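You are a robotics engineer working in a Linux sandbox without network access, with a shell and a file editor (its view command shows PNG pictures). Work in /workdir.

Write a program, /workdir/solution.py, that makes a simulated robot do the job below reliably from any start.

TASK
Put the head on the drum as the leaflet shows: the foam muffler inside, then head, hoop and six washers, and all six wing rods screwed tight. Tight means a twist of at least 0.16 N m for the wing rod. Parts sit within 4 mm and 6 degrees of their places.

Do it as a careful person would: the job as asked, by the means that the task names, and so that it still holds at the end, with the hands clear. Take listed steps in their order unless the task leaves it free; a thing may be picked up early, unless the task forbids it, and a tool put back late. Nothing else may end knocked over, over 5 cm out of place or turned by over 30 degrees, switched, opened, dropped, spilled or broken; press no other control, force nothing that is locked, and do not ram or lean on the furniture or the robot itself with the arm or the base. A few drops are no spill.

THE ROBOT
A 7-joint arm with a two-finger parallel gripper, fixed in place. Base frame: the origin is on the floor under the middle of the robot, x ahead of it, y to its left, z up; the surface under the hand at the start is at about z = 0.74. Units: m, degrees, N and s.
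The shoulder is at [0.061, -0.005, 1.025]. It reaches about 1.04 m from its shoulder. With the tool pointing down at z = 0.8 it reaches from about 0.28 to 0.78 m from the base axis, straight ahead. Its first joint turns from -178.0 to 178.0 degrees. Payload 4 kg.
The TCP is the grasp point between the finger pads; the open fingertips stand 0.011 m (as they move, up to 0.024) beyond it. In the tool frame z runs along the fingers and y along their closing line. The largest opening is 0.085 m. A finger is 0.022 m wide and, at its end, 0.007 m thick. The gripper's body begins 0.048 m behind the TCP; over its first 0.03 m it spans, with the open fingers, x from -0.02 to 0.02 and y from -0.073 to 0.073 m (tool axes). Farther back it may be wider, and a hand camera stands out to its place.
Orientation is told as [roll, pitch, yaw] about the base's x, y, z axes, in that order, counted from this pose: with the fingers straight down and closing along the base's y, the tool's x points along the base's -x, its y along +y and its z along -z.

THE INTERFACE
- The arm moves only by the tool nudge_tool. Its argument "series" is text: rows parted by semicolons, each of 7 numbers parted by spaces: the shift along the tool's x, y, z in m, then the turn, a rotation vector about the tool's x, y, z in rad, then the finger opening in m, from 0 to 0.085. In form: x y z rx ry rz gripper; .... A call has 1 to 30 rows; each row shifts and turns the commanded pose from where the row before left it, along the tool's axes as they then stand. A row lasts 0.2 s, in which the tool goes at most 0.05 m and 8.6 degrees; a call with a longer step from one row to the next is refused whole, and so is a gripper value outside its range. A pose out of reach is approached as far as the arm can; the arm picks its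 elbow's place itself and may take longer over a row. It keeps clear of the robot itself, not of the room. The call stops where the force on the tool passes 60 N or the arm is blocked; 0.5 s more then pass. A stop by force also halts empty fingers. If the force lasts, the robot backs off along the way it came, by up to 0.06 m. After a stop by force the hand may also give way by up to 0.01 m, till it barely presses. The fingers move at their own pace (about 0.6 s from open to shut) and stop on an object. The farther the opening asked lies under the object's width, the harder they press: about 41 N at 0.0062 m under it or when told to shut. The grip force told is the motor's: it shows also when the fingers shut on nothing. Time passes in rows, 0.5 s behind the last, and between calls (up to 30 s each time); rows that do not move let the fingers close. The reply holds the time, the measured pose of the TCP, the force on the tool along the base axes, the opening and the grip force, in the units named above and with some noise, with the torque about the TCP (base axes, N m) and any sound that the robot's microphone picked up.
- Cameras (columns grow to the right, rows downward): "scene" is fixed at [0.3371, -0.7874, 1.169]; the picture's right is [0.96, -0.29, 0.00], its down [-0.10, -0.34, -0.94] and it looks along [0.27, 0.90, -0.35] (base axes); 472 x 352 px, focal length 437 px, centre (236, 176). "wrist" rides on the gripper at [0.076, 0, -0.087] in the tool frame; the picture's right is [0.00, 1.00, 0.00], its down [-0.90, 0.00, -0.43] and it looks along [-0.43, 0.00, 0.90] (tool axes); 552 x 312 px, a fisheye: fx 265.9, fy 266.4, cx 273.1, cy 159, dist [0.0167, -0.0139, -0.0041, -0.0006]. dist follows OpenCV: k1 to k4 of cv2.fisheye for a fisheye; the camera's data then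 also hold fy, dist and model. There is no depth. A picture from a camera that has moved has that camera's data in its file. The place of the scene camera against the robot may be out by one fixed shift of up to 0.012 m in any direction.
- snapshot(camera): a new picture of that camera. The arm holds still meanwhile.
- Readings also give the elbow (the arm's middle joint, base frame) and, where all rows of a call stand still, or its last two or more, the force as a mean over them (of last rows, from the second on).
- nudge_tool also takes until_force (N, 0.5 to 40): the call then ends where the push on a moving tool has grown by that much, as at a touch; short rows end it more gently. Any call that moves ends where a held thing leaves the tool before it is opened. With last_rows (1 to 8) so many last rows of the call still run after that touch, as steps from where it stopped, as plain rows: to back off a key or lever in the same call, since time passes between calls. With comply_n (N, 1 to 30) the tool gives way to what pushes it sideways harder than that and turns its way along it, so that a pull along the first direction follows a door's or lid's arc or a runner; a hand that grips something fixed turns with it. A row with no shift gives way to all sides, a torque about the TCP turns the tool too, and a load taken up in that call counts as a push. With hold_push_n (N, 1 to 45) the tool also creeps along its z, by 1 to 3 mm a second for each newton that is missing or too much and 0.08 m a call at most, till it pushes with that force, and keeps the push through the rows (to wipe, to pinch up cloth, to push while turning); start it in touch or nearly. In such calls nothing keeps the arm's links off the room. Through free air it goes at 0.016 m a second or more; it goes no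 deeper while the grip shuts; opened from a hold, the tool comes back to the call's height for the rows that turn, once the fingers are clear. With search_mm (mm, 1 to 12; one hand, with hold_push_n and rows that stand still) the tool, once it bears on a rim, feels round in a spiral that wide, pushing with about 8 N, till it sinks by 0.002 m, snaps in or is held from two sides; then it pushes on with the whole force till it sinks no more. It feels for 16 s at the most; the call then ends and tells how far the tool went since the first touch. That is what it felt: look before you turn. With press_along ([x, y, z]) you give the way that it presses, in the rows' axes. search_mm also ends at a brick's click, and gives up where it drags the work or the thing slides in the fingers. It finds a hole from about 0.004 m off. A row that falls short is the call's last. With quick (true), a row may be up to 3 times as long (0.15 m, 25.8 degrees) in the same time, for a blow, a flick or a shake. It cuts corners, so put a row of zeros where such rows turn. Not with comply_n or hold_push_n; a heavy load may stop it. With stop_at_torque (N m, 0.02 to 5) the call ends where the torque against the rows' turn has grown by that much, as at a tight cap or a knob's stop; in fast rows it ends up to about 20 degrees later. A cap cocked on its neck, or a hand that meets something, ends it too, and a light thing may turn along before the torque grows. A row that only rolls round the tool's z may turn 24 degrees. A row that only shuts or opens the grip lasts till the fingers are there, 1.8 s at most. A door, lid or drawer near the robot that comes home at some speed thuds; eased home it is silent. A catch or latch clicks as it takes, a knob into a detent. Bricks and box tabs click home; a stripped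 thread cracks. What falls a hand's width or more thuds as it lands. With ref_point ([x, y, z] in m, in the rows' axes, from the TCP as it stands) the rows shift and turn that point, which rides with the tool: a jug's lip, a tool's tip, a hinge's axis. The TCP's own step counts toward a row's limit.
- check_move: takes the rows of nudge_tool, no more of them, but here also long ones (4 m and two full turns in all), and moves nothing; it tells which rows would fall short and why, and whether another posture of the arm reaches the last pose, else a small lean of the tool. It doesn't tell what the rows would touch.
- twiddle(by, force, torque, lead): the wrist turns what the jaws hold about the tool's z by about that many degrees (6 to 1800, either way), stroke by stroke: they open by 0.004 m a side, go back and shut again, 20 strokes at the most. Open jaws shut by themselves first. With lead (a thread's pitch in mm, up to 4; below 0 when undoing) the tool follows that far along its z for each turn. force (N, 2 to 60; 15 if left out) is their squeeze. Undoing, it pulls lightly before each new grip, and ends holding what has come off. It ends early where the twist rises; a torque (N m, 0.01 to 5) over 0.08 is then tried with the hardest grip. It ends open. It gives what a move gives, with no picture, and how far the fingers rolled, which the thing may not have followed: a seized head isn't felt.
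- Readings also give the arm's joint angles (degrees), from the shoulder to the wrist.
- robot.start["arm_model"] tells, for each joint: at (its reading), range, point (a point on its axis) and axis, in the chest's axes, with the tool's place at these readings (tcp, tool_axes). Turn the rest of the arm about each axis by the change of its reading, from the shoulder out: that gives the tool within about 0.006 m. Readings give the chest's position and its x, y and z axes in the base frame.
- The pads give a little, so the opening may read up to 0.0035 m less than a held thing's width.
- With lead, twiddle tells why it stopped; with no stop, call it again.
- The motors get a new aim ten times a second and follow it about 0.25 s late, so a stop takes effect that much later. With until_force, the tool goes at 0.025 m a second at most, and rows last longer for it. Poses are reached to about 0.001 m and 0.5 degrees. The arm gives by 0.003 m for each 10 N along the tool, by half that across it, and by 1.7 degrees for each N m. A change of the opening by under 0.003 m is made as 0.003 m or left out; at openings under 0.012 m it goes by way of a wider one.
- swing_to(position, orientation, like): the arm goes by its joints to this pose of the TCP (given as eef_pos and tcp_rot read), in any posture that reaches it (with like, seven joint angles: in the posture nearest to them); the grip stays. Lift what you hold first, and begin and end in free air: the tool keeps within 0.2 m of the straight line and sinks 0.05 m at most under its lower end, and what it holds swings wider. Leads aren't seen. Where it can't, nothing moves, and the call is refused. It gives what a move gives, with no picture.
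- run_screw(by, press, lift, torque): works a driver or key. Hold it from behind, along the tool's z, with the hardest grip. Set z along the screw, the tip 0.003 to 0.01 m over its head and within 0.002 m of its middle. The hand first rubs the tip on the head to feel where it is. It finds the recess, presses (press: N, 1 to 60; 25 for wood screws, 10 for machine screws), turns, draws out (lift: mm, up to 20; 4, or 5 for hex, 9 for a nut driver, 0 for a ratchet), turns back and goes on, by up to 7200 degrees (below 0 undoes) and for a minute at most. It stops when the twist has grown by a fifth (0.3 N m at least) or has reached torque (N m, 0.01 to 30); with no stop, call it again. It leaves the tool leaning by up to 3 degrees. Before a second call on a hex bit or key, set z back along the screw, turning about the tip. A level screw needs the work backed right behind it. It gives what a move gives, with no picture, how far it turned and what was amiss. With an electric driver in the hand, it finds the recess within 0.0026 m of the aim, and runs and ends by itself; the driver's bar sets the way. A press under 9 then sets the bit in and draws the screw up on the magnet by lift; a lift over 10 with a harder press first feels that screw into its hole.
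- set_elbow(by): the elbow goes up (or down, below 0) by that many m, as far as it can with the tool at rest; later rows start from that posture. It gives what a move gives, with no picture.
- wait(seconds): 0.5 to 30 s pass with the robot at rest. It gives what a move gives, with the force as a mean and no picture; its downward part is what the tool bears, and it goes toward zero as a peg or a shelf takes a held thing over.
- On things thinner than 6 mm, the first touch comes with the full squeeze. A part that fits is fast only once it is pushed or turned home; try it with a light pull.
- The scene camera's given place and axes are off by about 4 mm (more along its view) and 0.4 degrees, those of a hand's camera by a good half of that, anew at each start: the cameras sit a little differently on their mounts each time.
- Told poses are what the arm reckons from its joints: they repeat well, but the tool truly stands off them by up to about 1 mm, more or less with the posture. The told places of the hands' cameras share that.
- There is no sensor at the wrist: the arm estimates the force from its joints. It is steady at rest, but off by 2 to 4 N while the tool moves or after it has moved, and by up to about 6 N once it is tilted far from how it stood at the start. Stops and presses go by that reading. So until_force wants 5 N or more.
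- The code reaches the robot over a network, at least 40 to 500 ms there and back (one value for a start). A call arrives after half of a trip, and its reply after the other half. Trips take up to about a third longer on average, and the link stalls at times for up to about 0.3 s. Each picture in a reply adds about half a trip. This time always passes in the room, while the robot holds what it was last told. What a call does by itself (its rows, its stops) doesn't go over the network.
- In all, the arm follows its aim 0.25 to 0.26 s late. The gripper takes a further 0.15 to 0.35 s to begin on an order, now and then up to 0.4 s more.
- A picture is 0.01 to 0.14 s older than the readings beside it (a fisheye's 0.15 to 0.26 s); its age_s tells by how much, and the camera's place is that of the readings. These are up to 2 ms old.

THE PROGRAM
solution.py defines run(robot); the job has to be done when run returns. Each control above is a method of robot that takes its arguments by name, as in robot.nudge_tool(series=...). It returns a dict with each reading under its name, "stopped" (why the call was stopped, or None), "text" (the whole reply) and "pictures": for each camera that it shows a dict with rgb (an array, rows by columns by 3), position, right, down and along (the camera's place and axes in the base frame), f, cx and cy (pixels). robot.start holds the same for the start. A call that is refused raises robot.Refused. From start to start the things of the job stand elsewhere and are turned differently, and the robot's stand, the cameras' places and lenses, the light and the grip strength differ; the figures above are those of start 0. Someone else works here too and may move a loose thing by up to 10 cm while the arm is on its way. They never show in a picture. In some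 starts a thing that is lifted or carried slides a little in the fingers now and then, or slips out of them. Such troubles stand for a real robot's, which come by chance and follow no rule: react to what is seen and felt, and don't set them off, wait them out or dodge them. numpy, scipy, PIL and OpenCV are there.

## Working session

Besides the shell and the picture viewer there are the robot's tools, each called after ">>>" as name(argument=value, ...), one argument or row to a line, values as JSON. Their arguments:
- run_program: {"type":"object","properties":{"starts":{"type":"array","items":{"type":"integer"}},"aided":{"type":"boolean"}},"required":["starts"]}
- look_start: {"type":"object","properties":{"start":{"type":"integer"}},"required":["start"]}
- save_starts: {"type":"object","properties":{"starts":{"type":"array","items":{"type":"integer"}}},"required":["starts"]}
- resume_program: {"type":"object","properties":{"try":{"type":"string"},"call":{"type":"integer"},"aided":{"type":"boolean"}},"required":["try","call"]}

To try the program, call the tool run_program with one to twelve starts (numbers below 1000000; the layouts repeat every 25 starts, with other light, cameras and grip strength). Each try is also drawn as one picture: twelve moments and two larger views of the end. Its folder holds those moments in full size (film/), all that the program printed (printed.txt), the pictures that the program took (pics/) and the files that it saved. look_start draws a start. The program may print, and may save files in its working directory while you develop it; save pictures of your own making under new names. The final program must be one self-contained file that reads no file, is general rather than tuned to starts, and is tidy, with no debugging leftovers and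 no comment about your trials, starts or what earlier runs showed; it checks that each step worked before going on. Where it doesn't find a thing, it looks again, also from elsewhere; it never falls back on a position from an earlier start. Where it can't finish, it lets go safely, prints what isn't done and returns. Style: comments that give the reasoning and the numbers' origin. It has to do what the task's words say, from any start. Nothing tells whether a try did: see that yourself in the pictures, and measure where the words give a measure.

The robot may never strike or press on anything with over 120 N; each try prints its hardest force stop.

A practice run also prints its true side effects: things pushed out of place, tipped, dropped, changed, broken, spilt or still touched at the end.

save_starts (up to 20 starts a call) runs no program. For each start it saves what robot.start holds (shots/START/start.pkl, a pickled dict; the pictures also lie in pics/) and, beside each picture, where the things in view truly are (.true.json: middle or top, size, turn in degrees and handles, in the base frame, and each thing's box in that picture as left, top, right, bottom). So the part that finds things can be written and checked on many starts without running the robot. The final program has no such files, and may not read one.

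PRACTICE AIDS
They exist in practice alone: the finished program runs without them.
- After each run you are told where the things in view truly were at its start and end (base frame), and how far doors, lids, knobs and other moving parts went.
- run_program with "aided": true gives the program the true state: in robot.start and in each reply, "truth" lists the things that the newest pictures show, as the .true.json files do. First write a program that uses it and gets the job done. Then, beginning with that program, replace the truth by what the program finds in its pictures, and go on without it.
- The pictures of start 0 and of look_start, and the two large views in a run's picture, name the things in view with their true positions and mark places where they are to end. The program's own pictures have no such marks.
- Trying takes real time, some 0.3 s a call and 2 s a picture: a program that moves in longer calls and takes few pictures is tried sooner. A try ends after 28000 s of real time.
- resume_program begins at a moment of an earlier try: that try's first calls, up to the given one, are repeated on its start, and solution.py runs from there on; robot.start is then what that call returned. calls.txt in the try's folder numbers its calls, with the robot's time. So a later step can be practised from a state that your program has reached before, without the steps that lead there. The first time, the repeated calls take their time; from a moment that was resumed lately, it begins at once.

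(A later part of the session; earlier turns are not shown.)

```bash
cd /workdir && cat src/m_parts.py
```

```text
# ---------------------------------------------------------------------------- muffler, head and hoop

class BigParts:
    """Each step looks at its part, ends if that is in place, and else moves it and looks again."""

    def __init__(self, hand, racking):
        self.hand, self.racking, self.bench, self.arm = hand, racking, hand.bench, hand.arm

    def off_centre(self, p):
        return at(p - self.bench.shell[0], 0)

    def muffler_in(self, guess):
        bench = self.bench
        for _ in range(10):
            with self.hand.mending():
                bench.locate_shell()
                bench.locate_muffler(guess)
                p, R = bench.muffler
                # The ring leaves it 2.5 mm all round; standing on the ring, it would lean by 6 degrees.
                if np.linalg.norm(self.off_centre(p)) < 0.0035 and angle(R[:, 2], UP) < 4 \
                        and p[2] < SHELL_FLOOR + 0.034:
                    return
                guess = p
                guess = self.move_muffler(p, R)
            guess = self.hand.whereabouts(guess)
        raise Failed("the muffler is not in its ring")

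    def move_muffler(self, p, R):
        """Stands the muffler in its ring or, if no hold allows that, puts it on the table; tells where."""
        bench, arm = self.bench, self.arm
        bench.muffler = None
        solids = bench.solids()
        if angle(R[:, 2], UP) < 5:
            R = np.eye(3)
        holds = ranked(muffler_holds(p, R), solids, arm, 0.002)
        # Each place is 2 or 3 mm too low, so that the muffler surely touches.
        upright = [frame(end * UP, heading(yaw)) for end in (1, -1) for yaw in range(0, 360, 15)]
        level = turn_onto(R[:, 2], at(R[:, 2], 0) + 1e-6) @ R
        places = bench.free_places(0.07)
        in_ring = [(0, at(bench.shell[0], SHELL_FLOOR + 0.0275), axes) for axes in upright]
        standing = [(cost, at(place, TABLE + 0.028), axes) for cost, place in places for axes in upright[::2]]
        lying = [(cost, at(place, TABLE + 0.026), turn(UP, bearing(place) + yaw - bearing(level[:, 2])) @ level)
                 for cost, place in places for yaw in (60, 120, 240, 300)]
        for poses in (in_ring, standing, lying):
            for hold in holds[:48]:
                k = best_placing(hold, poses, solids, arm, 0.004)
                if k is not None:
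                    LOG('PLAN muffler', 'ring' if poses is in_ring else 'stand' if poses is standing else 'lay', 'lean %.0f' % angle(hold.R[:, 2], -UP), hold.width)
                    self.hand.take(hold)
                    self.hand.lay_down(poses[k][1:])
                    return poses[k][1]
        raise Failed("the muffler can't be got at")

    def head_on(self):
        bench, guess = self.bench, self.bench.head[0]
        for _ in range(8):
            with self.hand.mending():
                p, R = bench.head = bench.locate(HEAD, guess)
                guess = p
                if np.linalg.norm(self.off_centre(p)) < 0.15:
                    bench.locate_shell()
                off = np.linalg.norm(self.off_centre(p))
                if off < 0.003 and p[2] < FILM_TOP + 0.003 and angle(R[:, 2], UP) < 2:
                    return
                if off < 0.05:
                    self.shove_head(p)
                elif self.move_head(p, R):
                    guess = at(bench.shell[0], FILM_TOP)
                else:
                    self.racking.run(force=True)      # rods may lie where the hand has to go
            guess = self.hand.whereabouts(guess)
        raise Failed("the head is not on the shell")

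    def move_head(self, p, R):
        """Hooks the far side of the head's ring over the shell's rim, with the finger under its near side
        between two lugs, and draws that finger out. False if the head can't be got at."""
        bench, arm, hand = self.bench, self.arm, self.hand
        head, bench.head = bench.head, None
        solids = bench.solids()
        for hold in ranked(head_holds(p, R), solids, arm, -0.001)[:10]:
            poses = []
            for azimuth in bearing(bench.shell[1][:, 0]) + np.arange(30, 360, 60):
                ahead = heading(azimuth)
                level = frame(UP, np.cross(UP, ahead))
                poses.append((0, at(bench.shell[0], FILM_TOP + 0.013) + 0.003 * ahead,
                              turn(np.cross(UP, ahead), 7) @ level))
            k = best_placing(hold, poses, solids, arm, -0.006)
            if k is not None:
                break
        else:
            bench.head = head
            return False
        LOG('PLAN head az %.0f dip %.0f to %.0f' % (bearing(hold.R[:, 2]) - bench.board.yaw, 90 - angle(hold.R[:, 2], -UP), 30 + 60 * k))
        hand.take(hold, lift=0.13)
        p, R = hold.tool_pose(*poses[k][1:])
        arm.move(arm.aim_p, turn_onto(hold.R[:, 2], at(hold.R[:, 2], 0)) @ hold.R, twist=4)
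        bench.go(p + UP * 0.03, R)
        hand.check()
        back = -unit(at(R[:, 2], 0))
        arm.follow([(p, R), (p + 0.003 * back, R)], step=0.004)
        ST(arm, 'head down')
        arm.set_grip(0.026)
        arm.shift(-R[:, 2] * 0.03, step=0.004)
        hand.let_go(0.026, unit(UP + 0.4 * back))
        return True

    def shove_head(self, p):
        """Pushes a head that lies on the rim toward the middle, with both fingertips, till it drops on."""
        bench, arm = self.bench, self.arm
        inward = -unit(self.off_centre(p))
        arm.grip = 0.04
        for lean in (0, 15, 30):
            for side in (0, 180):
                R = turn(np.cross(p, UP), lean) @ tool(bearing(inward) + side)
                tip = at(bench.shell[0], 0.8215 + 0.011 * np.sin(np.radians(lean))) - 0.115 * inward
                end = tip - R[:, 2] * tip_reach(arm.grip)
                start = end - inward * (np.linalg.norm(self.off_centre(p)) + 0.012)
                if arm.reaches(start + UP * 0.04, R):
                    bench.go(start + UP * 0.04, R)
                    arm.move(start, step=0.005, until_force=6)
                    arm.move(end, step=0.002, until_force=5)
                    ST(arm, 'shoved')
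                    arm.follow([(arm.aim_p - 0.004 * inward, R), (arm.aim_p - 0.004 * inward + UP * 0.05, R)], step=0.01)
                    return
        raise Failed("the head's edge is out of reach")

    def hoop_on(self):
        bench, guess = self.bench, self.bench.hoop[0]
        for _ in range(8):
            with self.hand.mending():
                p, R = bench.hoop = bench.locate(HOOP, guess)
                guess = p
                miss = np.linalg.norm((bench.ears() - bench.lugs())[:, :2], axis=1).max()
                LOG('hoop miss %.1f' % (miss * 1000))
                # The first two rods will draw its ears the last few millimetres over the lugs.
                if miss < 0.007 and abs(p[2] - EAR_TOP) < 0.003 and angle(R[:, 2], UP) < 1.5:
                    return
                self.move_hoop(p, R)
                guess = at(bench.shell[0], EAR_TOP)
            guess = self.hand.whereabouts(guess)
        raise Failed("the hoop is not on the head")

    def move_hoop(self, p, R):
        """Hooks the hoop's far side over the head's ring, draws it back and lowers the near side. Its weight
        would pry a shallow grip open, so it is held 22 mm deep. Once it lies on the head, whose film lets the
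        inner finger in by only 14 mm, it is no longer lifted, but slid."""
        bench, arm, hand = self.bench, self.arm, self.hand
        bench.hoop = None
        solids, (centre, axes) = bench.solids(), bench.shell
        on_head = np.linalg.norm(self.off_centre(p)) < 0.05
        for hold in ranked(hoop_holds(p, R, 0.012 if on_head else 0.022), solids, arm, -0.001):
            poses = []
            for k in range(1 if on_head else 6):
                level = axes @ turn(UP, 60 * k)
                ahead = unit(at(centre - hold.tool_pose(centre, level)[0], 0))
                poses.append((0, at(centre, EAR_TOP + 0.007), turn(np.cross(UP, ahead), 3) @ level))
            k = best_placing(hold, poses, solids, arm, -0.001)
            if k is not None:
                break
        else:
            raise Failed("the hoop can't be got at")
        p, R = hold.tool_pose(*poses[k][1:])
        ahead = unit(at(centre - p, 0))
        if on_head:
            hand.grip(hold)
            arm.move(at(hold.p, p[2] + 0.003), step=0.003)
            arm.move(p + 0.003 * ahead + UP * 0.003, R, step=0.003, twist=1.5)
        else:
            hand.take(hold, lift=0.12)
            bench.go(p + 0.003 * ahead + UP * 0.04, R)
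            TRUE_HELD(bench, hold, 'hoop')
            arm.move(p + 0.003 * ahead + UP * 0.02, step=0.012)
            arm.refine()
        hand.check()
        arm.follow([(p + 0.003 * ahead, R), (p - 0.0025 * ahead, R)], step=0.003)
        arm.shift(-UP * 0.016, step=0.002, until_force=5)
        ST(arm, 'hoop down')
        arm.move(at(p, arm.p[2] + 0.0005), step=0.002)
        hand.let_go(0.02)

    def draw_drum(self):
        """Draws the drum toward the shoulder by a lug, till the tool can stand upright over every lug."""
        bench, arm = self.bench, self.arm
        for _ in range(6):
            with self.hand.mending():
                bench.locate_shell()
                centre = bench.shell[0]
                bench.head = at(centre, FILM_TOP), np.eye(3)
                inward = unit(at(arm.kin.points[1] - centre, 0))
                far = max(bench.lugs(), key=lambda lug: -lug @ inward)
                need = next(d for d in np.arange(0, 0.3, 0.005)
                            if arm.reaches(at(far + d * inward, 0.925), tool(bearing(far) + 180)))
                LOG('draw need', need)
                if need == 0:
                    return
                outward = unit(max(bench.lugs(), key=lambda lug: lug @ inward) - centre)
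                R = tool(bearing(-outward), 10, 180)
                p = at(centre + 0.123 * outward, 0.792) - R[:, 2] * tip_reach(0.016)
                self.hand.grip(Hold(p, R, 0.016, 0.036, -R[:, 2], p, R, np.zeros((0, 4))))
                self.hand.hold = None       # it is not to be lifted, whatever happens
                # The drum takes about 8 N to slide, lags 4 mm behind the tool, and turns a little.
                arm.shift(inward * (need + 0.015), step=0.01)
                ST(arm, 'drawn')
                arm.shift(-inward * 0.003)
                self.hand.let_go(0.03, -R[:, 2])
                bench.shell = centre + inward * need, bench.shell[1]
                bench.head = at(bench.shell[0], FILM_TOP), np.eye(3)
        raise Failed("the far lugs are out of reach")

    def push_drum_to(self, home):
        """Pushes the drum from inside the hoop's far wall, so that it trails straight behind the fingers."""
        bench, arm = self.bench, self.arm
        centre = bench.shell[0]
        if np.linalg.norm(home - centre) < 0.01:
            return
        ahead = unit(at(home - centre, 0))
        arm.set_grip(0)
        for lean in (10, 15, 20, 25, 30):
            for side in (90, -90):
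                R = tool(bearing(ahead), lean, side)
                # The shut fingertips are 14 mm thick, and go 3 mm over the film.
                tip = UP * (FILM_TOP + 0.003 + 0.007 * np.sin(np.radians(lean))) - R[:, 2] * tip_reach(0)
                start, end = at(centre, 0) + 0.085 * ahead + tip, at(home, 0) + 0.099 * ahead + tip
                if arm.reaches(end + UP * 0.05, R) and arm.reaches(end, R):
                    bench.go(start + UP * 0.04, R)
                    arm.move(start, step=0.005, until_force=6)
                    arm.move(end, step=0.008)
                    ST(arm, 'pushed')
                    arm.follow([(end - 0.012 * ahead, R), (end - 0.012 * ahead + UP * 0.07, R)], step=0.012)
                    return
```

```bash
cd /workdir && cat src/n_fasten.py exp/j1.py exp/hooks.py exp/k1.py
```

```text
# ---------------------------------------------------------------------------- the washers

class Washers:
    ON_STRIP, ON_EAR = Board.STRIP_TOP + 0.0045, EAR_TOP + 0.0045      # heights of a washer's middle

    def __init__(self, hand):
        self.hand, self.bench, self.arm = hand, hand.bench, hand.arm
        self.seats = list(range(6))         # of the strip, where a washer may still be

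    def inspect(self, k):
        """Looks at ear k. Tells whether it is "bare" or has a washer that is "seated" or "askew", and where."""
        bench = self.bench
        for attempt in range(3):
            ear = at(bench.ears()[k], self.ON_EAR)
            view = bench.look_at_lug(k, ear[2], other_way=attempt == 1)
            washer, level = washer_near(view, ear)
            if washer is None:
                place, share = bench.sight(view, EAR, bench.hoop, k)
                EARLOG(bench, k, place, share, None)
                if share > 0.5:
                    return "bare", at(place, self.ON_EAR)
            else:
                EARLOG(bench, k, washer, level, ear)
                if level and np.linalg.norm(washer - ear) < 0.005:
                    return "seated", washer
            if attempt == 1:
                bench.hoop = bench.locate(HOOP, bench.hoop[0])
        if washer is None:
            raise Failed("an ear of the hoop is not in sight")
        return "askew", washer

    def upright_hold(self, p, yaws):
        """The fingertips stop 2.5 mm over what the washer's body rests on."""
        tcp = p + UP * (tip_reach(0.016) - 0.002)
        holds = [(0, Hold(tcp, tool(yaw), 0.016, 0.03, UP, p, tool(yaw), np.array([[0, 0, 0, 0.011]]), 0.012, 0.0025))
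                 for yaw in yaws]
        return (ranked(holds, self.bench.solids(), self.arm, 0.0) + [None])[0]

    def take_next(self):
        bench = self.bench
        while self.seats:
            seat = at(bench.board.washer_seats[self.seats[0]], self.ON_STRIP)
            yaws = bearing(seat) + 180 + np.arange(-90, 91, 30)
            p, level = washer_near(bench.look_down(seat, yaws), seat)
            if p is not None:
                WASHLOG(p)
                hold = self.upright_hold(p, [bearing(-self.arm.aim_R[:, 0])]) or self.upright_hold(p, yaws)
                self.hand.take(hold, lift=0.05)
                self.seats.pop(0)
                return
            self.seats.pop(0)
        raise Failed("a washer is missing")

    def put_in(self, ear, R):
        """Feels the held washer's stem, 3 mm long, into the ear's hole, which leaves it under 1 mm of play."""
        arm, hand = self.arm, self.hand
        p, R = hand.hold.tool_pose(ear - 0.0005 * UP, R)
        self.bench.go(p + UP * 0.02, R)
        offsets = [np.zeros(3), *ring(0.0012, n=5), *ring(0.0024, n=8)]
        if not hand.feel_in(p, R, offsets, 0.007, 0.0022):
            arm.move(p, step=0.002, until_force=5)
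        hand.let_go(0.026)

    def seat(self, k):
        """Sees to it that a washer sits in ear k, and notes just where."""
        bench = self.bench
        for _ in range(8):
            with self.hand.mending():
                bench.washers.pop(k, None)
                state, p = self.inspect(k)
                if state == "seated":
                    bench.washers[k] = p
                    return
                if state == "askew":
                    raise Failed("askew")
                outward = bearing(p - bench.hoop[0])
                R = min((tool(outward), tool(outward + 180)), key=lambda R: turn_between(R, self.arm.aim_R))
                self.take_next()
                self.put_in(p, R)
        raise Failed("a washer doesn't sit in its ear")


# ---------------------------------------------------------------------------- screwing the rods in

class Screwing:
    THREAD = 0.809      # where a rod's tip meets the thread; six turns of 1 mm later it is tight
    WIDE = 0.042        # the opening in which the fingers pass round a wing

    def __init__(self, hand, racking, washers):
        self.hand, self.racking, self.washers, self.bench, self.arm = hand, racking, washers, hand.bench, hand.arm
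        self.turns = {}         # that each rod has made, by the number of its lug
        self.caught = set()     # the lugs whose rods have withstood a pull

    def next_rod(self):
        """Looks at the racked rod nearest to the drum; if there is none, all rods are sought and racked anew."""
        bench = self.bench
        for attempt in range(3):
            for old in sorted([rod for rod in bench.rods if rod.hole is not None], key=lambda rod: rod.hole):
                wing = bearing(old.R[:, 0])
                view = bench.look_down(old.p, (wing, wing + 180))
                rod = racked_rod([view], [rod_evidence(view)], bench.board, old.hole)
                bench.rods.remove(old)
                if rod is not None:
                    SHOW(bench, 'next rod', [rod])
                    return rod
            if attempt < 2:
                self.racking.rack_all()
        raise Failed("a rod is missing")

    def insert(self, k):
        """Takes a rod from the rack and puts it through washer k into the lug."""
        bench, arm, hand = self.bench, self.arm, self.hand
        rod = self.next_rod()
        solids, seat = bench.solids(), bench.washers[k]
        place = at(seat, LUG_TOP + 0.004 + Rod.TIP)
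        poses = [(0, place, frame(-UP, heading(bearing(seat) + yaw))) for yaw in range(0, 360, 15)]
        for hold in islice(small_holds(rod, (FLATS, ENDS), bench.fixed(), bench.loose(), arm, True), 12):
            i = best_placing(hold, poses, solids, arm, 0.002)
            if i is not None:
                break
        else:
            raise Failed("a rod in the rack can't be got at")
        PLAN(rod, hold, k, poses[i][1:])
        try:
            hand.take(hold, lift=0.055)
        except Mishap:
            bench.rods.append(rod)
            raise
        p, R = hold.tool_pose(*poses[i][1:])
        bench.go(p + UP * 0.035, R)
        # A rod that gives in the fingers swings about their closing line, so its tip is felt for across that.
        across = unit(np.cross(R[:, 1], UP))
        if not hand.feel_in(p, R, np.outer([0, 0.004, -0.004, 0.008, -0.008], across), 0.028, 0.008):
            raise Mishap("a rod didn't go through its washer")
        if len(self.caught) < 2:        # the hoop is still loose, and comes along
            LOG('   drag', (at(bench.lugs()[k] - seat, 0) * 1000).round(1))
            arm.move(at(arm.aim_p + bench.lugs()[k] - seat, p[2]), step=0.001)
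            place = at(bench.lugs()[k], place[2])
        arm.shift(-UP * 0.014, step=0.002, until_force=6)
        ST(arm, 'rod down %s' % ((arm.p - p) * 1000).round(1))
        hand.check()
        hand.open(self.WIDE)
        bench.screwed[k], self.turns[k] = Rod(at(place, self.THREAD + Rod.TIP), poses[i][2]), 0.0

    def find_wing(self, k):
        """Looks at rod k again, for the drum turns a little when a rod comes tight. False if it is gone."""
        bench = self.bench
        for attempt in range(2):
            place = bench.screwed[k].p
            rod = wing_near(bench.look_at_lug(k, place[2], other_way=attempt == 1), place)
            WINGLOG(bench, k, rod)
            if rod is not None:
                bench.screwed[k] = rod
                return True
        if k not in self.caught:
            del bench.screwed[k]
        return k in self.caught

    def at_wing(self, k):
        """The TCP's place with the tool upright and the pads over all of the wing."""
        return self.bench.screwed[k].p + UP * (tip_reach(0.007) - 0.006)

    def take_wing(self, k):
        """Takes rod k by its wing's flats, with the tool upright and turned as far back as it can be in a
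        stroke; tells by how much it can then turn on."""
        bench, arm = self.bench, self.arm
        rod, p = bench.screwed[k], self.at_wing(k)
        middle = bearing(rod.p) + 180       # of the strokes; there the last joint is in the middle of its range
        back = wrap(bearing(rod.R[:, 0]) - middle - 10, 180) + 10
        if np.linalg.norm(arm.p - p) > 0.006 or angle(arm.R[:, 2], -UP) > 2:
            if np.linalg.norm(arm.p - p) < 0.03:
                arm.shift(UP * 0.035, step=0.012)
            arm.grip = self.WIDE
            bench.go(p + UP * 0.04, tool(middle))
            arm.move(p, step=0.008, until_force=9)
            arm.report_trouble()
        arm.roll(wrap(bearing(-arm.aim_R[:, 0]) - middle) - back)
        arm.refine(at_most=2)
        arm.move(p, tool(middle + back))
        if abs(arm.set_grip(0) - 0.007) > 0.003:
            ST(arm, 'no wing')
            self.hand.let_go(self.WIDE)
            raise Mishap("the fingers missed a wing")
        return back + 90

    def twist(self):
        """The torque about the upright, as a mean at rest."""
        self.arm.rest(1.0)
        return self.arm.reply["ft_torque"][2]

    def screw(self, k, turns):
        """Turns rod k by half turns till it has made that many turns in all, or is tight. True if it is."""
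        bench, arm = self.bench, self.arm
        for _ in range(24):
            if self.turns[k] >= turns:
                break
            stroke = self.take_wing(k)
            before = arm.aim_R
            # The thread ends hard, so the last strokes are slow, lest they turn the whole drum.
            arm.roll(stroke, stroke / 360000, 8 if self.turns[k] > 5.3 else 15, stop_at_torque=0.45)
            turned = wrap(bearing(before[:, 0]) - bearing(arm.aim_R[:, 0]) - 100) + 100
            self.turns[k] += turned / 360
            bench.screwed[k] = Rod(at(bench.screwed[k].p, self.THREAD + Rod.TIP - min(self.turns[k], 6) / 1000),
                                   frame(-UP, arm.aim_R[:, 1]))
            ST(arm, 'turns %.2f off %s' % (self.turns[k], ((arm.p - self.at_wing(k)) * 1000).round(1))) if arm.stopped or turns - self.turns[k] < .1 else 0
            loaded = self.twist() if arm.stopped else None
            arm.set_grip(self.WIDE)
            # The reading has an offset, which shows once the fingers are open. Twice what is asked is sure.
            if loaded is not None and LOG('      twist', loaded, self.twist()) is None and abs(loaded - self.twist()) > 0.32:
                return True
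        return False

    def withstands_pull(self, k):
        """Pulls by 2.5 mm, which is 8 N if the thread holds: not quite enough to tip the drum."""
        arm = self.arm
        self.take_wing(k)
        arm.rest()
        height, force = arm.p[2], arm.force[2]
        arm.shift(UP * 0.0025, step=0.001)
        arm.rest()
        rise, pull = arm.p[2] - height, force - arm.force[2]
        LOG('      pull rise %.1f force %.1f' % (rise * 1000, pull))
        arm.shift(-UP * 0.0025, step=0.001)
        return rise < 0.0017 or pull > 3.5

    def start(self, k):
        """Sees to it that a rod is in lug k and that its thread has caught."""
        bench, arm = self.bench, self.arm
        for _ in range(6):
            with self.hand.mending():
                if k not in bench.screwed or not self.find_wing(k):
                    self.washers.seat(k)
                    self.insert(k)
                self.screw(k, self.turns[k] + 1.8)
                if self.withstands_pull(k):
                    self.caught.add(k)
                    if len(self.caught) == 2:
                        bench.hoop = at(bench.shell[0], EAR_TOP), bench.shell[1]
                    self.hand.let_go(self.WIDE)
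                    return
                arm.follow([(arm.aim_p, arm.aim_R)] * 3, hold_push_n=8, search_mm=5)
                ST(arm, 'searched ' + arm.reply['text'][-300:])
                bench.screwed[k], self.turns[k] = Rod(at(arm.p, self.THREAD + Rod.TIP), bench.screwed[k].R), 0.0
                self.hand.let_go(self.WIDE)
        raise Failed("a rod doesn't catch in its lug")

    def tighten(self, k):
        for _ in range(4):
            with self.hand.mending():
                if k not in self.caught or not self.find_wing(k):
                    self.start(k)
                tight = self.screw(k, max(self.turns[k], 6) + 2)
                self.hand.let_go(self.WIDE)
                if tight:
                    return
                self.caught.discard(k)
        raise Failed("a rod is not tight")
def collect(b,hand,racking,big,washers,screwing,step,seed):
    rng=np.random.default_rng(seed); arm=b.arm
    step('head'); big.head_on()
    step('rack')
    for rod in sorted([r for r in b.rods if r.hole is None],key=lambda r:-b.board.rack.distance(r.p))[:4]:
        with hand.mending():
            rod=b.study(rod.p+.012*rod.axis,375); plan=rod and racking.plan(rod,False)
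            if plan: racking.move(rod,*plan)
    step('draw'); big.draw_drum(); b.measure_lugs(); step('hoop'); big.hoop_on()
    def fallen(name,old):
        b.over(at(hand.lost_at,.79)); TRUTH.append(b.robot.snapshot(camera='scene')['truth']); 
        new=[t for T in TRUTH[-3:] for t in T if name in t['name'] and all(np.linalg.norm(np.array(t['centre'])-o)>.012 for o in old)]
        del TRUTH[-1]
        LOG('FALLEN shot',NS[0],'from',hand.lost_at,new[:1] and (new[0]['centre'],new[0]['tilt'],new[0]['yaw']))
        return np.array(new[0]['centre']) if new else None
    def drop(target,f,z):
        p=at(arm.p+(target-arm.p)*f,z); b.go(p,arm.aim_R)
        hand.lost_at=hand.hold.thing_pose(arm.p,arm.R)[0]; hand.open(.03); arm.rest(2); LOG(arm.reply.get('sound'))
    old=[at(s,.773) for s in b.board.washer_seats]
    for k in range(6):
        step('drop washer')
        try:
            washers.take_next(); ear=b.ears()[rng.integers(6)]
            if k==0: drop(ear+[.002,.003,0],1,.862)
            else: drop(ear,[0,.0,.2,.5,.8,.95][k],[0,.83,.88,.9,.9,.9][k])
            p=fallen('washer',old)
            if p is not None:
                old.append(p); b.looks(p,[(0,-.09,.12),(-.09,0,.12),(0,.09,.12),(.09,0,.12)]); b.look_down(p,bearing(p)+180+np.arange(-90,91,30))
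        except Failed as e: LOG('x',e); hand.get_clear()
    old=[r.p+r.axis*.0255 for r in b.rods]
    for rod in [r for r in b.rods if r.hole is not None][:5]:
        step('drop rod')
        try:
            b.rods.remove(rod); hand.take(next(small_holds(rod,(FLATS,ENDS),b.fixed(),b.loose(),arm,True)),lift=.055)
            drop(at(b.shell[0],0)+rng.uniform(-.09,.09,3),1,.94)
            p=fallen('rod',old)
            if p is not None:
                old.append(p); b.looks(p,[(.012,-.055,.155),(.055,0,.155),(.012,.055,.155),(-.05,0,.155)])
        except Failed as e: LOG('x',e); hand.get_clear()
    step('tour'); b.tour(True)
def run(robot):
    import traceback
    b=Bench(robot); hand=Hand(b); racking=Racking(hand); big=BigParts(hand,racking); washers=Washers(hand); screwing=Screwing(hand,racking,washers)
    def step(n): LOG('=====',n,'t',b.arm.reply['clock'],'cpu %.0f'%_t.process_time())
    try:
        layout=LAYOUT(robot); LOG('layout',layout)
        b.find_the_board(); b.calibrate(); views=b.survey()
        if layout in COLLECT: return collect(b,hand,racking,big,washers,screwing,step,layout)
        pose=find_muffler(views,b.board,(-0.36,-0.4),(0.0,0.4))
        step('muffler'); big.muffler_in(pose and pose[0])
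        step('head'); big.head_on()
        step('rack'); racking.rack_all(); home=b.shell[0]
        step('draw'); big.draw_drum(); b.measure_lugs()
        step('hoop'); big.hoop_on()
        step('washers')
        for k in range(6): washers.seat(k)
        for k in (3,0,2,5,1,4): step('start %d'%k); screwing.start(k)
        for k in (3,0,2,5,1,4): step('tighten %d'%k); screwing.tighten(k)
        step('check')
        for k in (3,0): screwing.tighten(k)
        step('home'); big.push_drum_to(home); b.over(at(home,.83))
        step('DONE')
    except Exception: LOG(traceback.format_exc()); step('FAILED')
COLLECT=(3,8,12)

import pickle,time as _t
np.set_printoptions(precision=4, suppress=True, linewidth=200)
def LOG(*x):
    with open('log.txt','a') as f: print(*x,file=f)
def ST(a,tag=''):
    LOG('  ',tag,'| p',a.p,'err',((a.p-a.aim_p)*1000).round(1),'F',a.force,'op',a.opening,a.reply['grasp_force'],'q',a.q.round().astype(int),'t',a.reply['clock'], ('STOP '+a.stopped[:70]) if a.stopped else '', a.reply.get('sound',''))
NS=[0]; TRUTH=[]; LIMIT=[3600]
def KEEP(b,rep):
    a=b.arm; NS[0]+=1
    if a.reply['clock']>LIMIT[0]: raise KeyError('watchdog')
    pickle.dump(dict(pic=rep['pictures']['wrist'],p=a.p,R=a.R,q=a.q,truth=rep.get('truth'),opening=a.opening,mount=b.mount,gain=b.gain,
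        board=b.board and (*b.board.origin[:2],b.board.yaw),shell=b.shell,head=b.head,hoop=b.hoop,muffler=b.muffler,t=a.reply['clock']),open('shot_%03d.pkl'%NS[0],'wb'))
    TRUTH.append(rep.get('truth') or [])
def TRUE(name,near=None,n=1):
    ts=[t for T in TRUTH[:-n-1:-1] for t in T if name in t['name']]
    if not ts: return None
    return ts[0] if near is None else min(ts,key=lambda t:round(float(np.linalg.norm(np.array(t['centre'])-near)),3))
def SHOW(b,tag,rods=None):
    LOG(tag,'shot',NS[0],'t',b.arm.reply['clock'],'cpu %.0f'%_t.process_time())
    for rod in (b.rods if rods is None else rods)+REJ:
        c=rod.p+rod.axis*.0255; t=TRUE('rod',c,3 if rods is not None else 25)
        if any(rod is r for r in REJ) and rod.share<.3: continue
        LOG('     ','REJ' if any(rod is r for r in REJ) else 'rod',(b.board.local(c)*1000).round().astype(int),'hole',rod.hole,'tilt %.0f m %.0f s %.2f'%(angle(-rod.axis,UP),rod.merit,rod.share),
            t and 'err %s tilt %d yaw %.0f'%(((c-t['centre'])*1000).round(1),t['tilt'],wrap(bearing(rod.R[:,0])-t['yaw'],180)))
    REJ.clear()
REJ=[]
def REJECT(rod,ok):
    if not ok: REJ.append(rod)
def PLAN(rod,hold,k,pose):
    p,R=hold.tool_pose(*pose)
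    LOG('PLAN w',hold.width,'lean %.0f theta %.0f cam %.1f'%(angle(hold.R[:,2],-UP),angle(hold.R[:,2],rod.axis),hold.R[:,0]@rod.axis),'way',hold.way.round(1),'inner',hold.inner_p,'hole',k,'heading %.0f'%(bearing(R[:,2])),'crowded'*int(hold.crowded),'cpu %.0f'%_t.process_time())
def TRUE_ROD(b,hold):
    rod=Rod(*hold.thing_pose(b.arm.p,b.arm.R)); c=rod.p+rod.axis*.0255; t=TRUE('rod',c)
    if t: LOG('      in hand shot',NS[0],'true-model',((t['centre']-c)*1000).round(1),'tilt %d/%.0f'%(t['tilt'],angle(-rod.axis,UP)))
MID=dict(head=-.0065,hoop=.001,muffler=0,washer=-.0015,shell=-.021)
def CMP(name,p,R,n=1,period=60):
    c=p+MID[name]*(R[:,2] if name!='washer' else UP); t=TRUE(name,c,n)
    return t and 'true-model %s tilt %s/%.1f yaw %.1f'%(((t['centre']-c)*1000).round(1),t.get('tilt'),angle(R[:,2],UP),wrap(t.get('yaw',0)+90-bearing(R[:,0]),period))
def TRUE_HELD(b,hold,name,snap=True):
    if 'truth' not in b.robot.start: return
    if snap: b.picture()
    LOG('      in hand shot',NS[0],name,CMP(name,*hold.thing_pose(b.arm.p,b.arm.R)))
def ROUND(b,shape,pose,views):
    name={SHELL:'shell',HOOP:'hoop',HEAD:'head'}[shape]
    p,R,share=fit(views,shape,*pose,FREE,(4,3,2,2))
    LOG('  located',name,'shot',NS[0],b.board.local(pose[0]),CMP(name,*pose,2),'| free %.2f'%share,((p-pose[0])*1000).round(1),'tilt %.1f'%angle(R[:,2],UP))
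def MUFF(b,pose): LOG('  muffler shot',NS[0],b.board.local(pose[0]),'off centre',((pose[0]-b.shell[0])*1000).round(1),CMP('muffler',*pose,3))
def EARLOG(b,k,p,share,ear):
    t=TRUE('hoop'); e=None
    if t: e=min(np.array(t['centre'])+six()@turn(UP,t['yaw']+90).T,key=lambda e:np.linalg.norm(e-p))
    w=TRUE('washer',p)
    LOG('  ear',k,'shot',NS[0],'bare' if ear is None else 'washer-ear %s'%((p-ear)*1000).round(1)[:2],'%.2f'%share,'true ear-model',t and ((e-p)*1000).round(1)[:2],w and np.linalg.norm(w['centre']-p)<.03 and ('true washer',((w['centre']-p)*1000).round(1),w['tilt']))
def LUGLOG(b,near,far,c,s):
    t=TRUE('shell')
    LOG('  lugs shot',NS[0],'%.2f %.2f'%(c,s),'near',((near-b.lugs()[3])*1000).round(1),'far',((far-b.lugs()[0])*1000).round(1),'dist %.1f'%(np.linalg.norm(far-near)*1000),t and ('true-model',((t['centre']-(near+far)/2)*1000).round(1)[:2],round(wrap(t['yaw']+90-bearing(far-near),60),1)))
def WINGLOG(b,k,rod):
    old=b.screwed[k]; t=TRUE('rod',old.p); s=TRUE('shell')
    LOG('  wing',k,'shot',NS[0],rod and 'moved %s %.0f'%(((rod.p-old.p)*1000).round(1)[:2],wrap(bearing(rod.R[:,0])-bearing(old.R[:,0]),180)),t and ('true',((t['centre']-(rod or old).p)*1000).round(1)[:2],t['centre'][2],t['tilt']),s and ('shell',s['centre'],s['yaw']))
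def DROPPED(b):
    rep=b.robot.snapshot(camera='scene'); LOG('   DROPPED',b.arm.p,[(t['name'],t['centre'],t.get('tilt')) for t in rep.get('truth',[])])
def LAYOUT(robot):
    import json
    mine=sorted(tuple(t['centre']) for t in robot.start.get('truth',[]))
    def score(n):
        th=[t['centre'] for c in ('wrist','scene') for t in json.load(open('/workdir/shots/%d/pics/000_%s.true.json'%(n,c)))['things']]
        return sum(min(np.linalg.norm(np.array(th)-m,axis=1))<.002 for m in mine)
    return max(range(25),key=score) if mine else None
def WASHLOG(p): LOG('  washer shot',NS[0],CMP('washer',p,np.eye(3)))
def ROWS(a,route,end):
    q=a.kin.solve(*route[0][-1],end,1)
    if q is not None and np.abs(q-a.q).max()>30: LOG('   rows gave',a.q.round(),'plan',q.round())
M_=[0,0]
def MARK(a): M_[:]=a.reply['clock'],a.q
def SWUNG(a,end): LOG("   SWING %s -> %s %.0fs rows would give %s" % (M_[1].round(), a.q.round(), a.reply['clock'] - M_[0], end if end is None else end.round()))
def run(robot):
    import traceback
    b=Bench(robot); hand=Hand(b); racking=Racking(hand); big=BigParts(hand,racking); arm=b.arm
    def step(n): LOG('=====',n,'t',b.arm.reply['clock'],'cpu %.0f'%_t.process_time())
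    def elbow(by):
        t=arm.reply['clock']; q=arm.q; p=arm.p
        try: arm.read(robot.set_elbow(by=by)); LOG('elbow',by,q.round(),arm.q.round(),'dt %.1f'%(arm.reply['clock']-t),((arm.p-p)*1000).round(1),arm.reply['elbow'],arm.reply['text'][:150] if by==.3 else '')
        except robot.Refused as e: LOG('refused',by,e)
    try:
        layout=LAYOUT(robot); LOG('layout',layout); rng=np.random.default_rng(layout)
        elbow(.3); arm.roll(-150); LOG(arm.q); elbow(.05); elbow(.2); arm.roll(-100); elbow(.2); arm.roll(200); elbow(.2); elbow(.2); ST(arm)
        b.find_the_board(); b.calibrate()
        step('head'); big.head_on()
        step('draw'); big.draw_drum(); b.measure_lugs()
        step('hoop'); big.hoop_on()
        for i in range(2):
            step('spoil'); p,R=b.hoop; b.hoop=None
            hold=ranked(hoop_holds(p,R,.012),b.solids(),arm,-.001)[2*i]; hand.grip(hold)
            out=unit(at(hold.p-p,0)); Rt=turn(np.cross(UP,-out),5); ang=rng.uniform(-9,9)
            d=-out*rng.uniform(.004,.012) if i==0 else np.zeros(3)
            P,Q=hold.tool_pose(p+UP*.009,Rt@R); arm.move(P,Q,step=.003,twist=1)
            P,Q=hold.tool_pose(p+UP*.009+d,turn(UP,ang)@Rt@R); arm.move(P,Q,step=.003,twist=1); LOG('spoilt by',d,ang); hand.let_go(.02); b.hoop=p,R
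            step('hoop again'); big.hoop_on()
        step('DONE')
    except Exception: LOG(traceback.format_exc()); step('FAILED')
```

```bash
cd /workdir && ls runs 2>/dev/null | tail -30; ls; cat tools/p.sh tools/lib.py tools/mock.py /tmp/m1.py tools/sub.py
```

```text
024_start127
024_start128
024_start130
024_start131
024_start133
024_start137
024_start139
024_start140
024_start146
024_start149
025_start126
025_start127
025_start137
025_start140
var_e10_0
var_e10_1
var_e10_2
var_e10_3
var_e12_0
var_e12_1
var_e12_2
var_e12_3
var_e7_0
var_e7_1
var_e7_2
var_e7_3
var_e8_0
var_e8_1
var_e8_2
var_e8_3
__pycache__
exp
pics
runs
shots
solution.py
src
start0
tools
view
#!/bin/bash
sed -E 's/ T \[[^]]*\]//; s/ +/ /g' /workdir/runs/$1/log.txt | cut -c1-${2:-220}
import pickle,glob,sys,json
for f in sorted(glob.glob('/workdir/src/*.py'))+['/workdir/exp/hooks.py']: exec(compile(open(f).read(),f,'exec'))
LOG=print
np.set_printoptions(precision=4,suppress=True,linewidth=170)
def shots(run,pat='*'):
    return [pickle.load(open(f,'rb')) for f in sorted(glob.glob(f'/workdir/runs/{run}/shot_{pat}.pkl'))]
def circle(c,r,n=90):
    t=np.linspace(0,2*np.pi,n); return np.array(c)+r*np.stack([np.cos(t),np.sin(t),0*t],1)
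def overlay(v,curves,sc=4,crop=None):
    im=cv2.resize(np.clip(v.rgb,0,255).astype(np.uint8),None,fx=sc,fy=sc,interpolation=cv2.INTER_CUBIC)[:,:,::-1].copy()
    cols=[(0,255,0),(255,0,255),(255,255,0),(0,0,255),(255,0,0),(0,255,255)]
    for i,c in enumerate(curves):
        u=(v.project(c)+0.5)*sc-0.5
        for x,y in u:
            if abs(x)<1e4 and abs(y)<1e4: cv2.circle(im,(int(x*16),int(y*16)),16,cols[i%6],-1,cv2.LINE_AA,4)
    if crop is not None:
        x,y,w,h=crop; x=int(np.clip(x-w/2,0,v.width-w)); y=int(np.clip(y-h/2,0,v.height-h))
        im=im[y*sc:(y+h)*sc,x*sc:(x+w)*sc]
    return im
def layout(s):
    th={}
    for cam in ['scene','wrist']:
        for t in json.load(open(f'/workdir/shots/{s%25}/pics/000_{cam}.true.json'))['things']:
            th[(t['name'],tuple(t['centre']))]=t
    th=list(th.values()); yaw={5:45,6:-45}.get(s%25,0)
    sh=[t for t in th if any(n in t['name'] for n in ('shell','hoop','head'))][0]
    off=[0.035,0] if 'shell' in sh['name'] else [0.025,-0.295] if 'hoop' in sh['name'] else [0.022,0.295]
    return at(sh['centre'],0)-turn(UP,yaw)@[*off,0],yaw,th

def mkview(s,mount=np.zeros(6),gain=None,screens=()):
    if 'pictures' in s:
        pic=s['pictures']['wrist']; hand=(np.array(s['eef_pos']),Rotation.from_euler("xyz", s["tcp_rot"], degrees=True).as_matrix() @ DOWN,s['opening'])
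    else: pic=s['pic']; hand=(s['p'],s['R'],s['opening'])
    return View(pic,mount,colour_gain(pic['rgb']) if gain is None else gain,hand,screens)
def mont(ims,cols,out='/workdir/view/a.png'):
    H=max(i.shape[0] for i in ims);W=max(i.shape[1] for i in ims)
    ims=[cv2.copyMakeBorder(i if i.ndim==3 else cv2.cvtColor(i,cv2.COLOR_GRAY2BGR),0,H-i.shape[0],0,W-i.shape[1],0) for i in ims]
    while len(ims)%cols: ims.append(np.zeros_like(ims[0]))
    cv2.imwrite(out,np.vstack([np.hstack(ims[i:i+cols]) for i in range(0,len(ims),cols)]))
def u8(x,lo=0,hi=1): return np.clip((x-lo)/(hi-lo)*255,0,255).astype(np.uint8)
def bgr(v): return np.clip(v.rgb,0,255).astype(np.uint8)[:,:,::-1].copy()
class FakeRobot:
    class Refused(Exception): pass
    def __init__(s,start): s.start=pickle.load(open(f'/workdir/shots/{start%25}/start.pkl','rb'))
def bench_at(run,n):
    s=shots(run,'%03d'%n)[0]; b=Bench(FakeRobot(int(run.split('start')[1])))
    b.mount,b.gain=s['mount'],s['gain']; b.board=Board(*s['board'])
    b.shell,b.head,b.hoop,b.muffler=s['shell'],s['head'],s['hoop'],s['muffler']
    if b.head is not None and len(b.head)==3: b.head=(b.head,np.eye(3))
    if b.muffler is not None and len(b.muffler)==3: b.muffler=None
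    a=b.arm; a.p,a.R,a.q=s['p'],s['R'],s['q']; a.rebase()
    return b,s
"""kinematic dry run: no physics, vision stubbed"""
exec(open('/workdir/tools/lib.py').read())
class Mock:
    class Refused(Exception): pass
    def __init__(s,n):
        s.start=pickle.load(open(f'/workdir/shots/{n}/start.pkl','rb')); s.kin=Kinematics(s.start); s.q=np.array(s.start['joint angles'],float)
        s.p,s.R=s.kin.forward(s.q)[:2]; s.t=0; s.op=.085; s.width=lambda:0; s.roll=0; s.torque=0; s.stop=lambda o:False
    def rep(s,stopped=None):
        return dict(eef_pos=s.p.copy(),tcp_rot=Rotation.from_matrix(s.R@DOWN.T).as_euler('xyz',degrees=True),wrist_force=[0,0,0],ft_torque=[0,0,s.torque*(s.op<.02)],opening=s.op,grasp_force=20,stopped=stopped,clock=s.t,text='',**{'joint angles':s.q.copy()})
    def nudge_tool(s,series,**o):
        rows=np.array([r.split() for r in series.split(';')],float); assert len(rows)<=30
        for r in rows:
            assert np.linalg.norm(r[:3])<=.0501 and np.degrees(np.linalg.norm(r[3:6]))<=(24 if not r[3:5].any() else 8.6) and 0<=r[6]<=.085,r
            s.p=s.p+s.R@r[:3]; s.R=s.R@Rotation.from_rotvec(r[3:6]).as_matrix(); s.t+=.2
            q=s.kin.solve(s.p,s.R,s.q,1)
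            if q is None or s.kin.margin(q)<-8: print('   MOCK short',s.p,None if q is None else q.round())
            else: s.q=q
            s.op=max(r[6],s.width()) if r[6]<s.op else r[6]
            if s.stop(o): s.t+=.8; return s.rep('stop')
        s.t+=.8; return s.rep()
    def wait(s,seconds): s.t+=seconds+.3; return s.rep()
    def swing_to(s,position,orientation,like):
        s.p=np.array(position); s.R=Rotation.from_euler('xyz',orientation,degrees=True).as_matrix()@DOWN; s.q=s.kin.solve(s.p,s.R,like); s.t+=5; return s.rep()
    def snapshot(s,camera): s.t+=.5; return dict(pictures=s.start['pictures'])
for h in 'KEEP ROUND MUFF EARLOG WASHLOG WINGLOG LUGLOG SHOW DROPPED TRUE_ROD'.split(): globals()[h]=lambda *a:None
def setup(n):
    r=Mock(n); b=Bench(r); o,yaw,th=layout(n); b.set_board(Board(o[0],o[1],yaw)); hand=Hand(b); W=[0]
    g=hand.grip
    def grip(hold): W[0]=hold.width; g(hold); W[0]=.007
    hand.grip=grip; r.width=lambda:hand.hold.width if hand.hold else W[0]
    return r,b,hand
exec(open('/workdir/tools/mock.py').read())
import time
n=int(sys.argv[1]); r,b,hand=setup(n); racking=Racking(hand); big=BigParts(hand,racking); washers=Washers(hand); scr=Screwing(hand,racking,washers)
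if len(sys.argv)>2: ST=PLAN=lambda *a:None
b.rods=[Rod(h+UP*.023,frame(-UP,heading(30*k)),k) for k,h in enumerate(b.board.rack_holes)]
st=dict(m=0,h=0,o=0)
def locate(shape,guess):
    b.over(guess)
    return (guess,b.shell[1] if shape is not HEAD else np.eye(3))
b.locate=locate
def lm(g): b.muffler=(g,np.eye(3))
b.locate_muffler=lm
big.muffler_in(b.board.place(-.2,-.13,.77)); print('muffler',r.t)
big.head_on(); print('head',r.t); home=b.shell[0]
big.draw_drum(); b.sight=lambda v,s,pose,k:(pose[0]+pose[1]@six()[k],.9); b.measure_lugs(); print('draw',r.t,b.board.local(b.shell[0]))
big.hoop_on(); print('hoop',r.t)
put=[]
pi=washers.put_in
def put_in(e,R): pi(e,R); put.append(e)
washers.put_in=put_in
washer_near=lambda v,p:(p,True) if p[2]<.8 or any(np.linalg.norm(p-e)<.01 for e in put) else (None,False)
for k in range(6): washers.seat(k)
print('washers',r.t)
racked_rod=lambda v,e,board,k:Rod(board.rack_holes[k]+UP*.023,frame(-UP,heading(30*k)),k)
rod_evidence=lambda v:None
wing_near=lambda v,p:min(b.screwed.values(),key=lambda x:np.linalg.norm(x.p-p))
wp=scr.withstands_pull; scr.withstands_pull=lambda k:wp(k) or True
for k in (3,0,2,5,1,4): scr.start(k); print('start',k,r.t,scr.turns[k])
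r.torque=.6
for k in (3,0,2,5,1,4):
    r.stop=lambda o:'stop_at_torque' in o and scr.turns[k]>5.8
    scr.tighten(k); print('tight',k,r.t,scr.turns[k])
big.push_drum_to(home); print('done',r.t,time.process_time())
def sub(f,a,b):
    f='/workdir/'+f; s=open(f).read(); assert s.count(a)==1,(f,a,s.count(a)); open(f,'w').write(s.replace(a,b))
def cut(f,a,b,new):
    """replace from the start of a up to (not including) b"""
    f='/workdir/'+f; s=open(f).read(); assert s.count(a)==1,(f,a,s.count(a)); i=s.index(a); j=s.index(b,i) if b else len(s); open(f,'w').write(s[:i]+new+s[j:])
```

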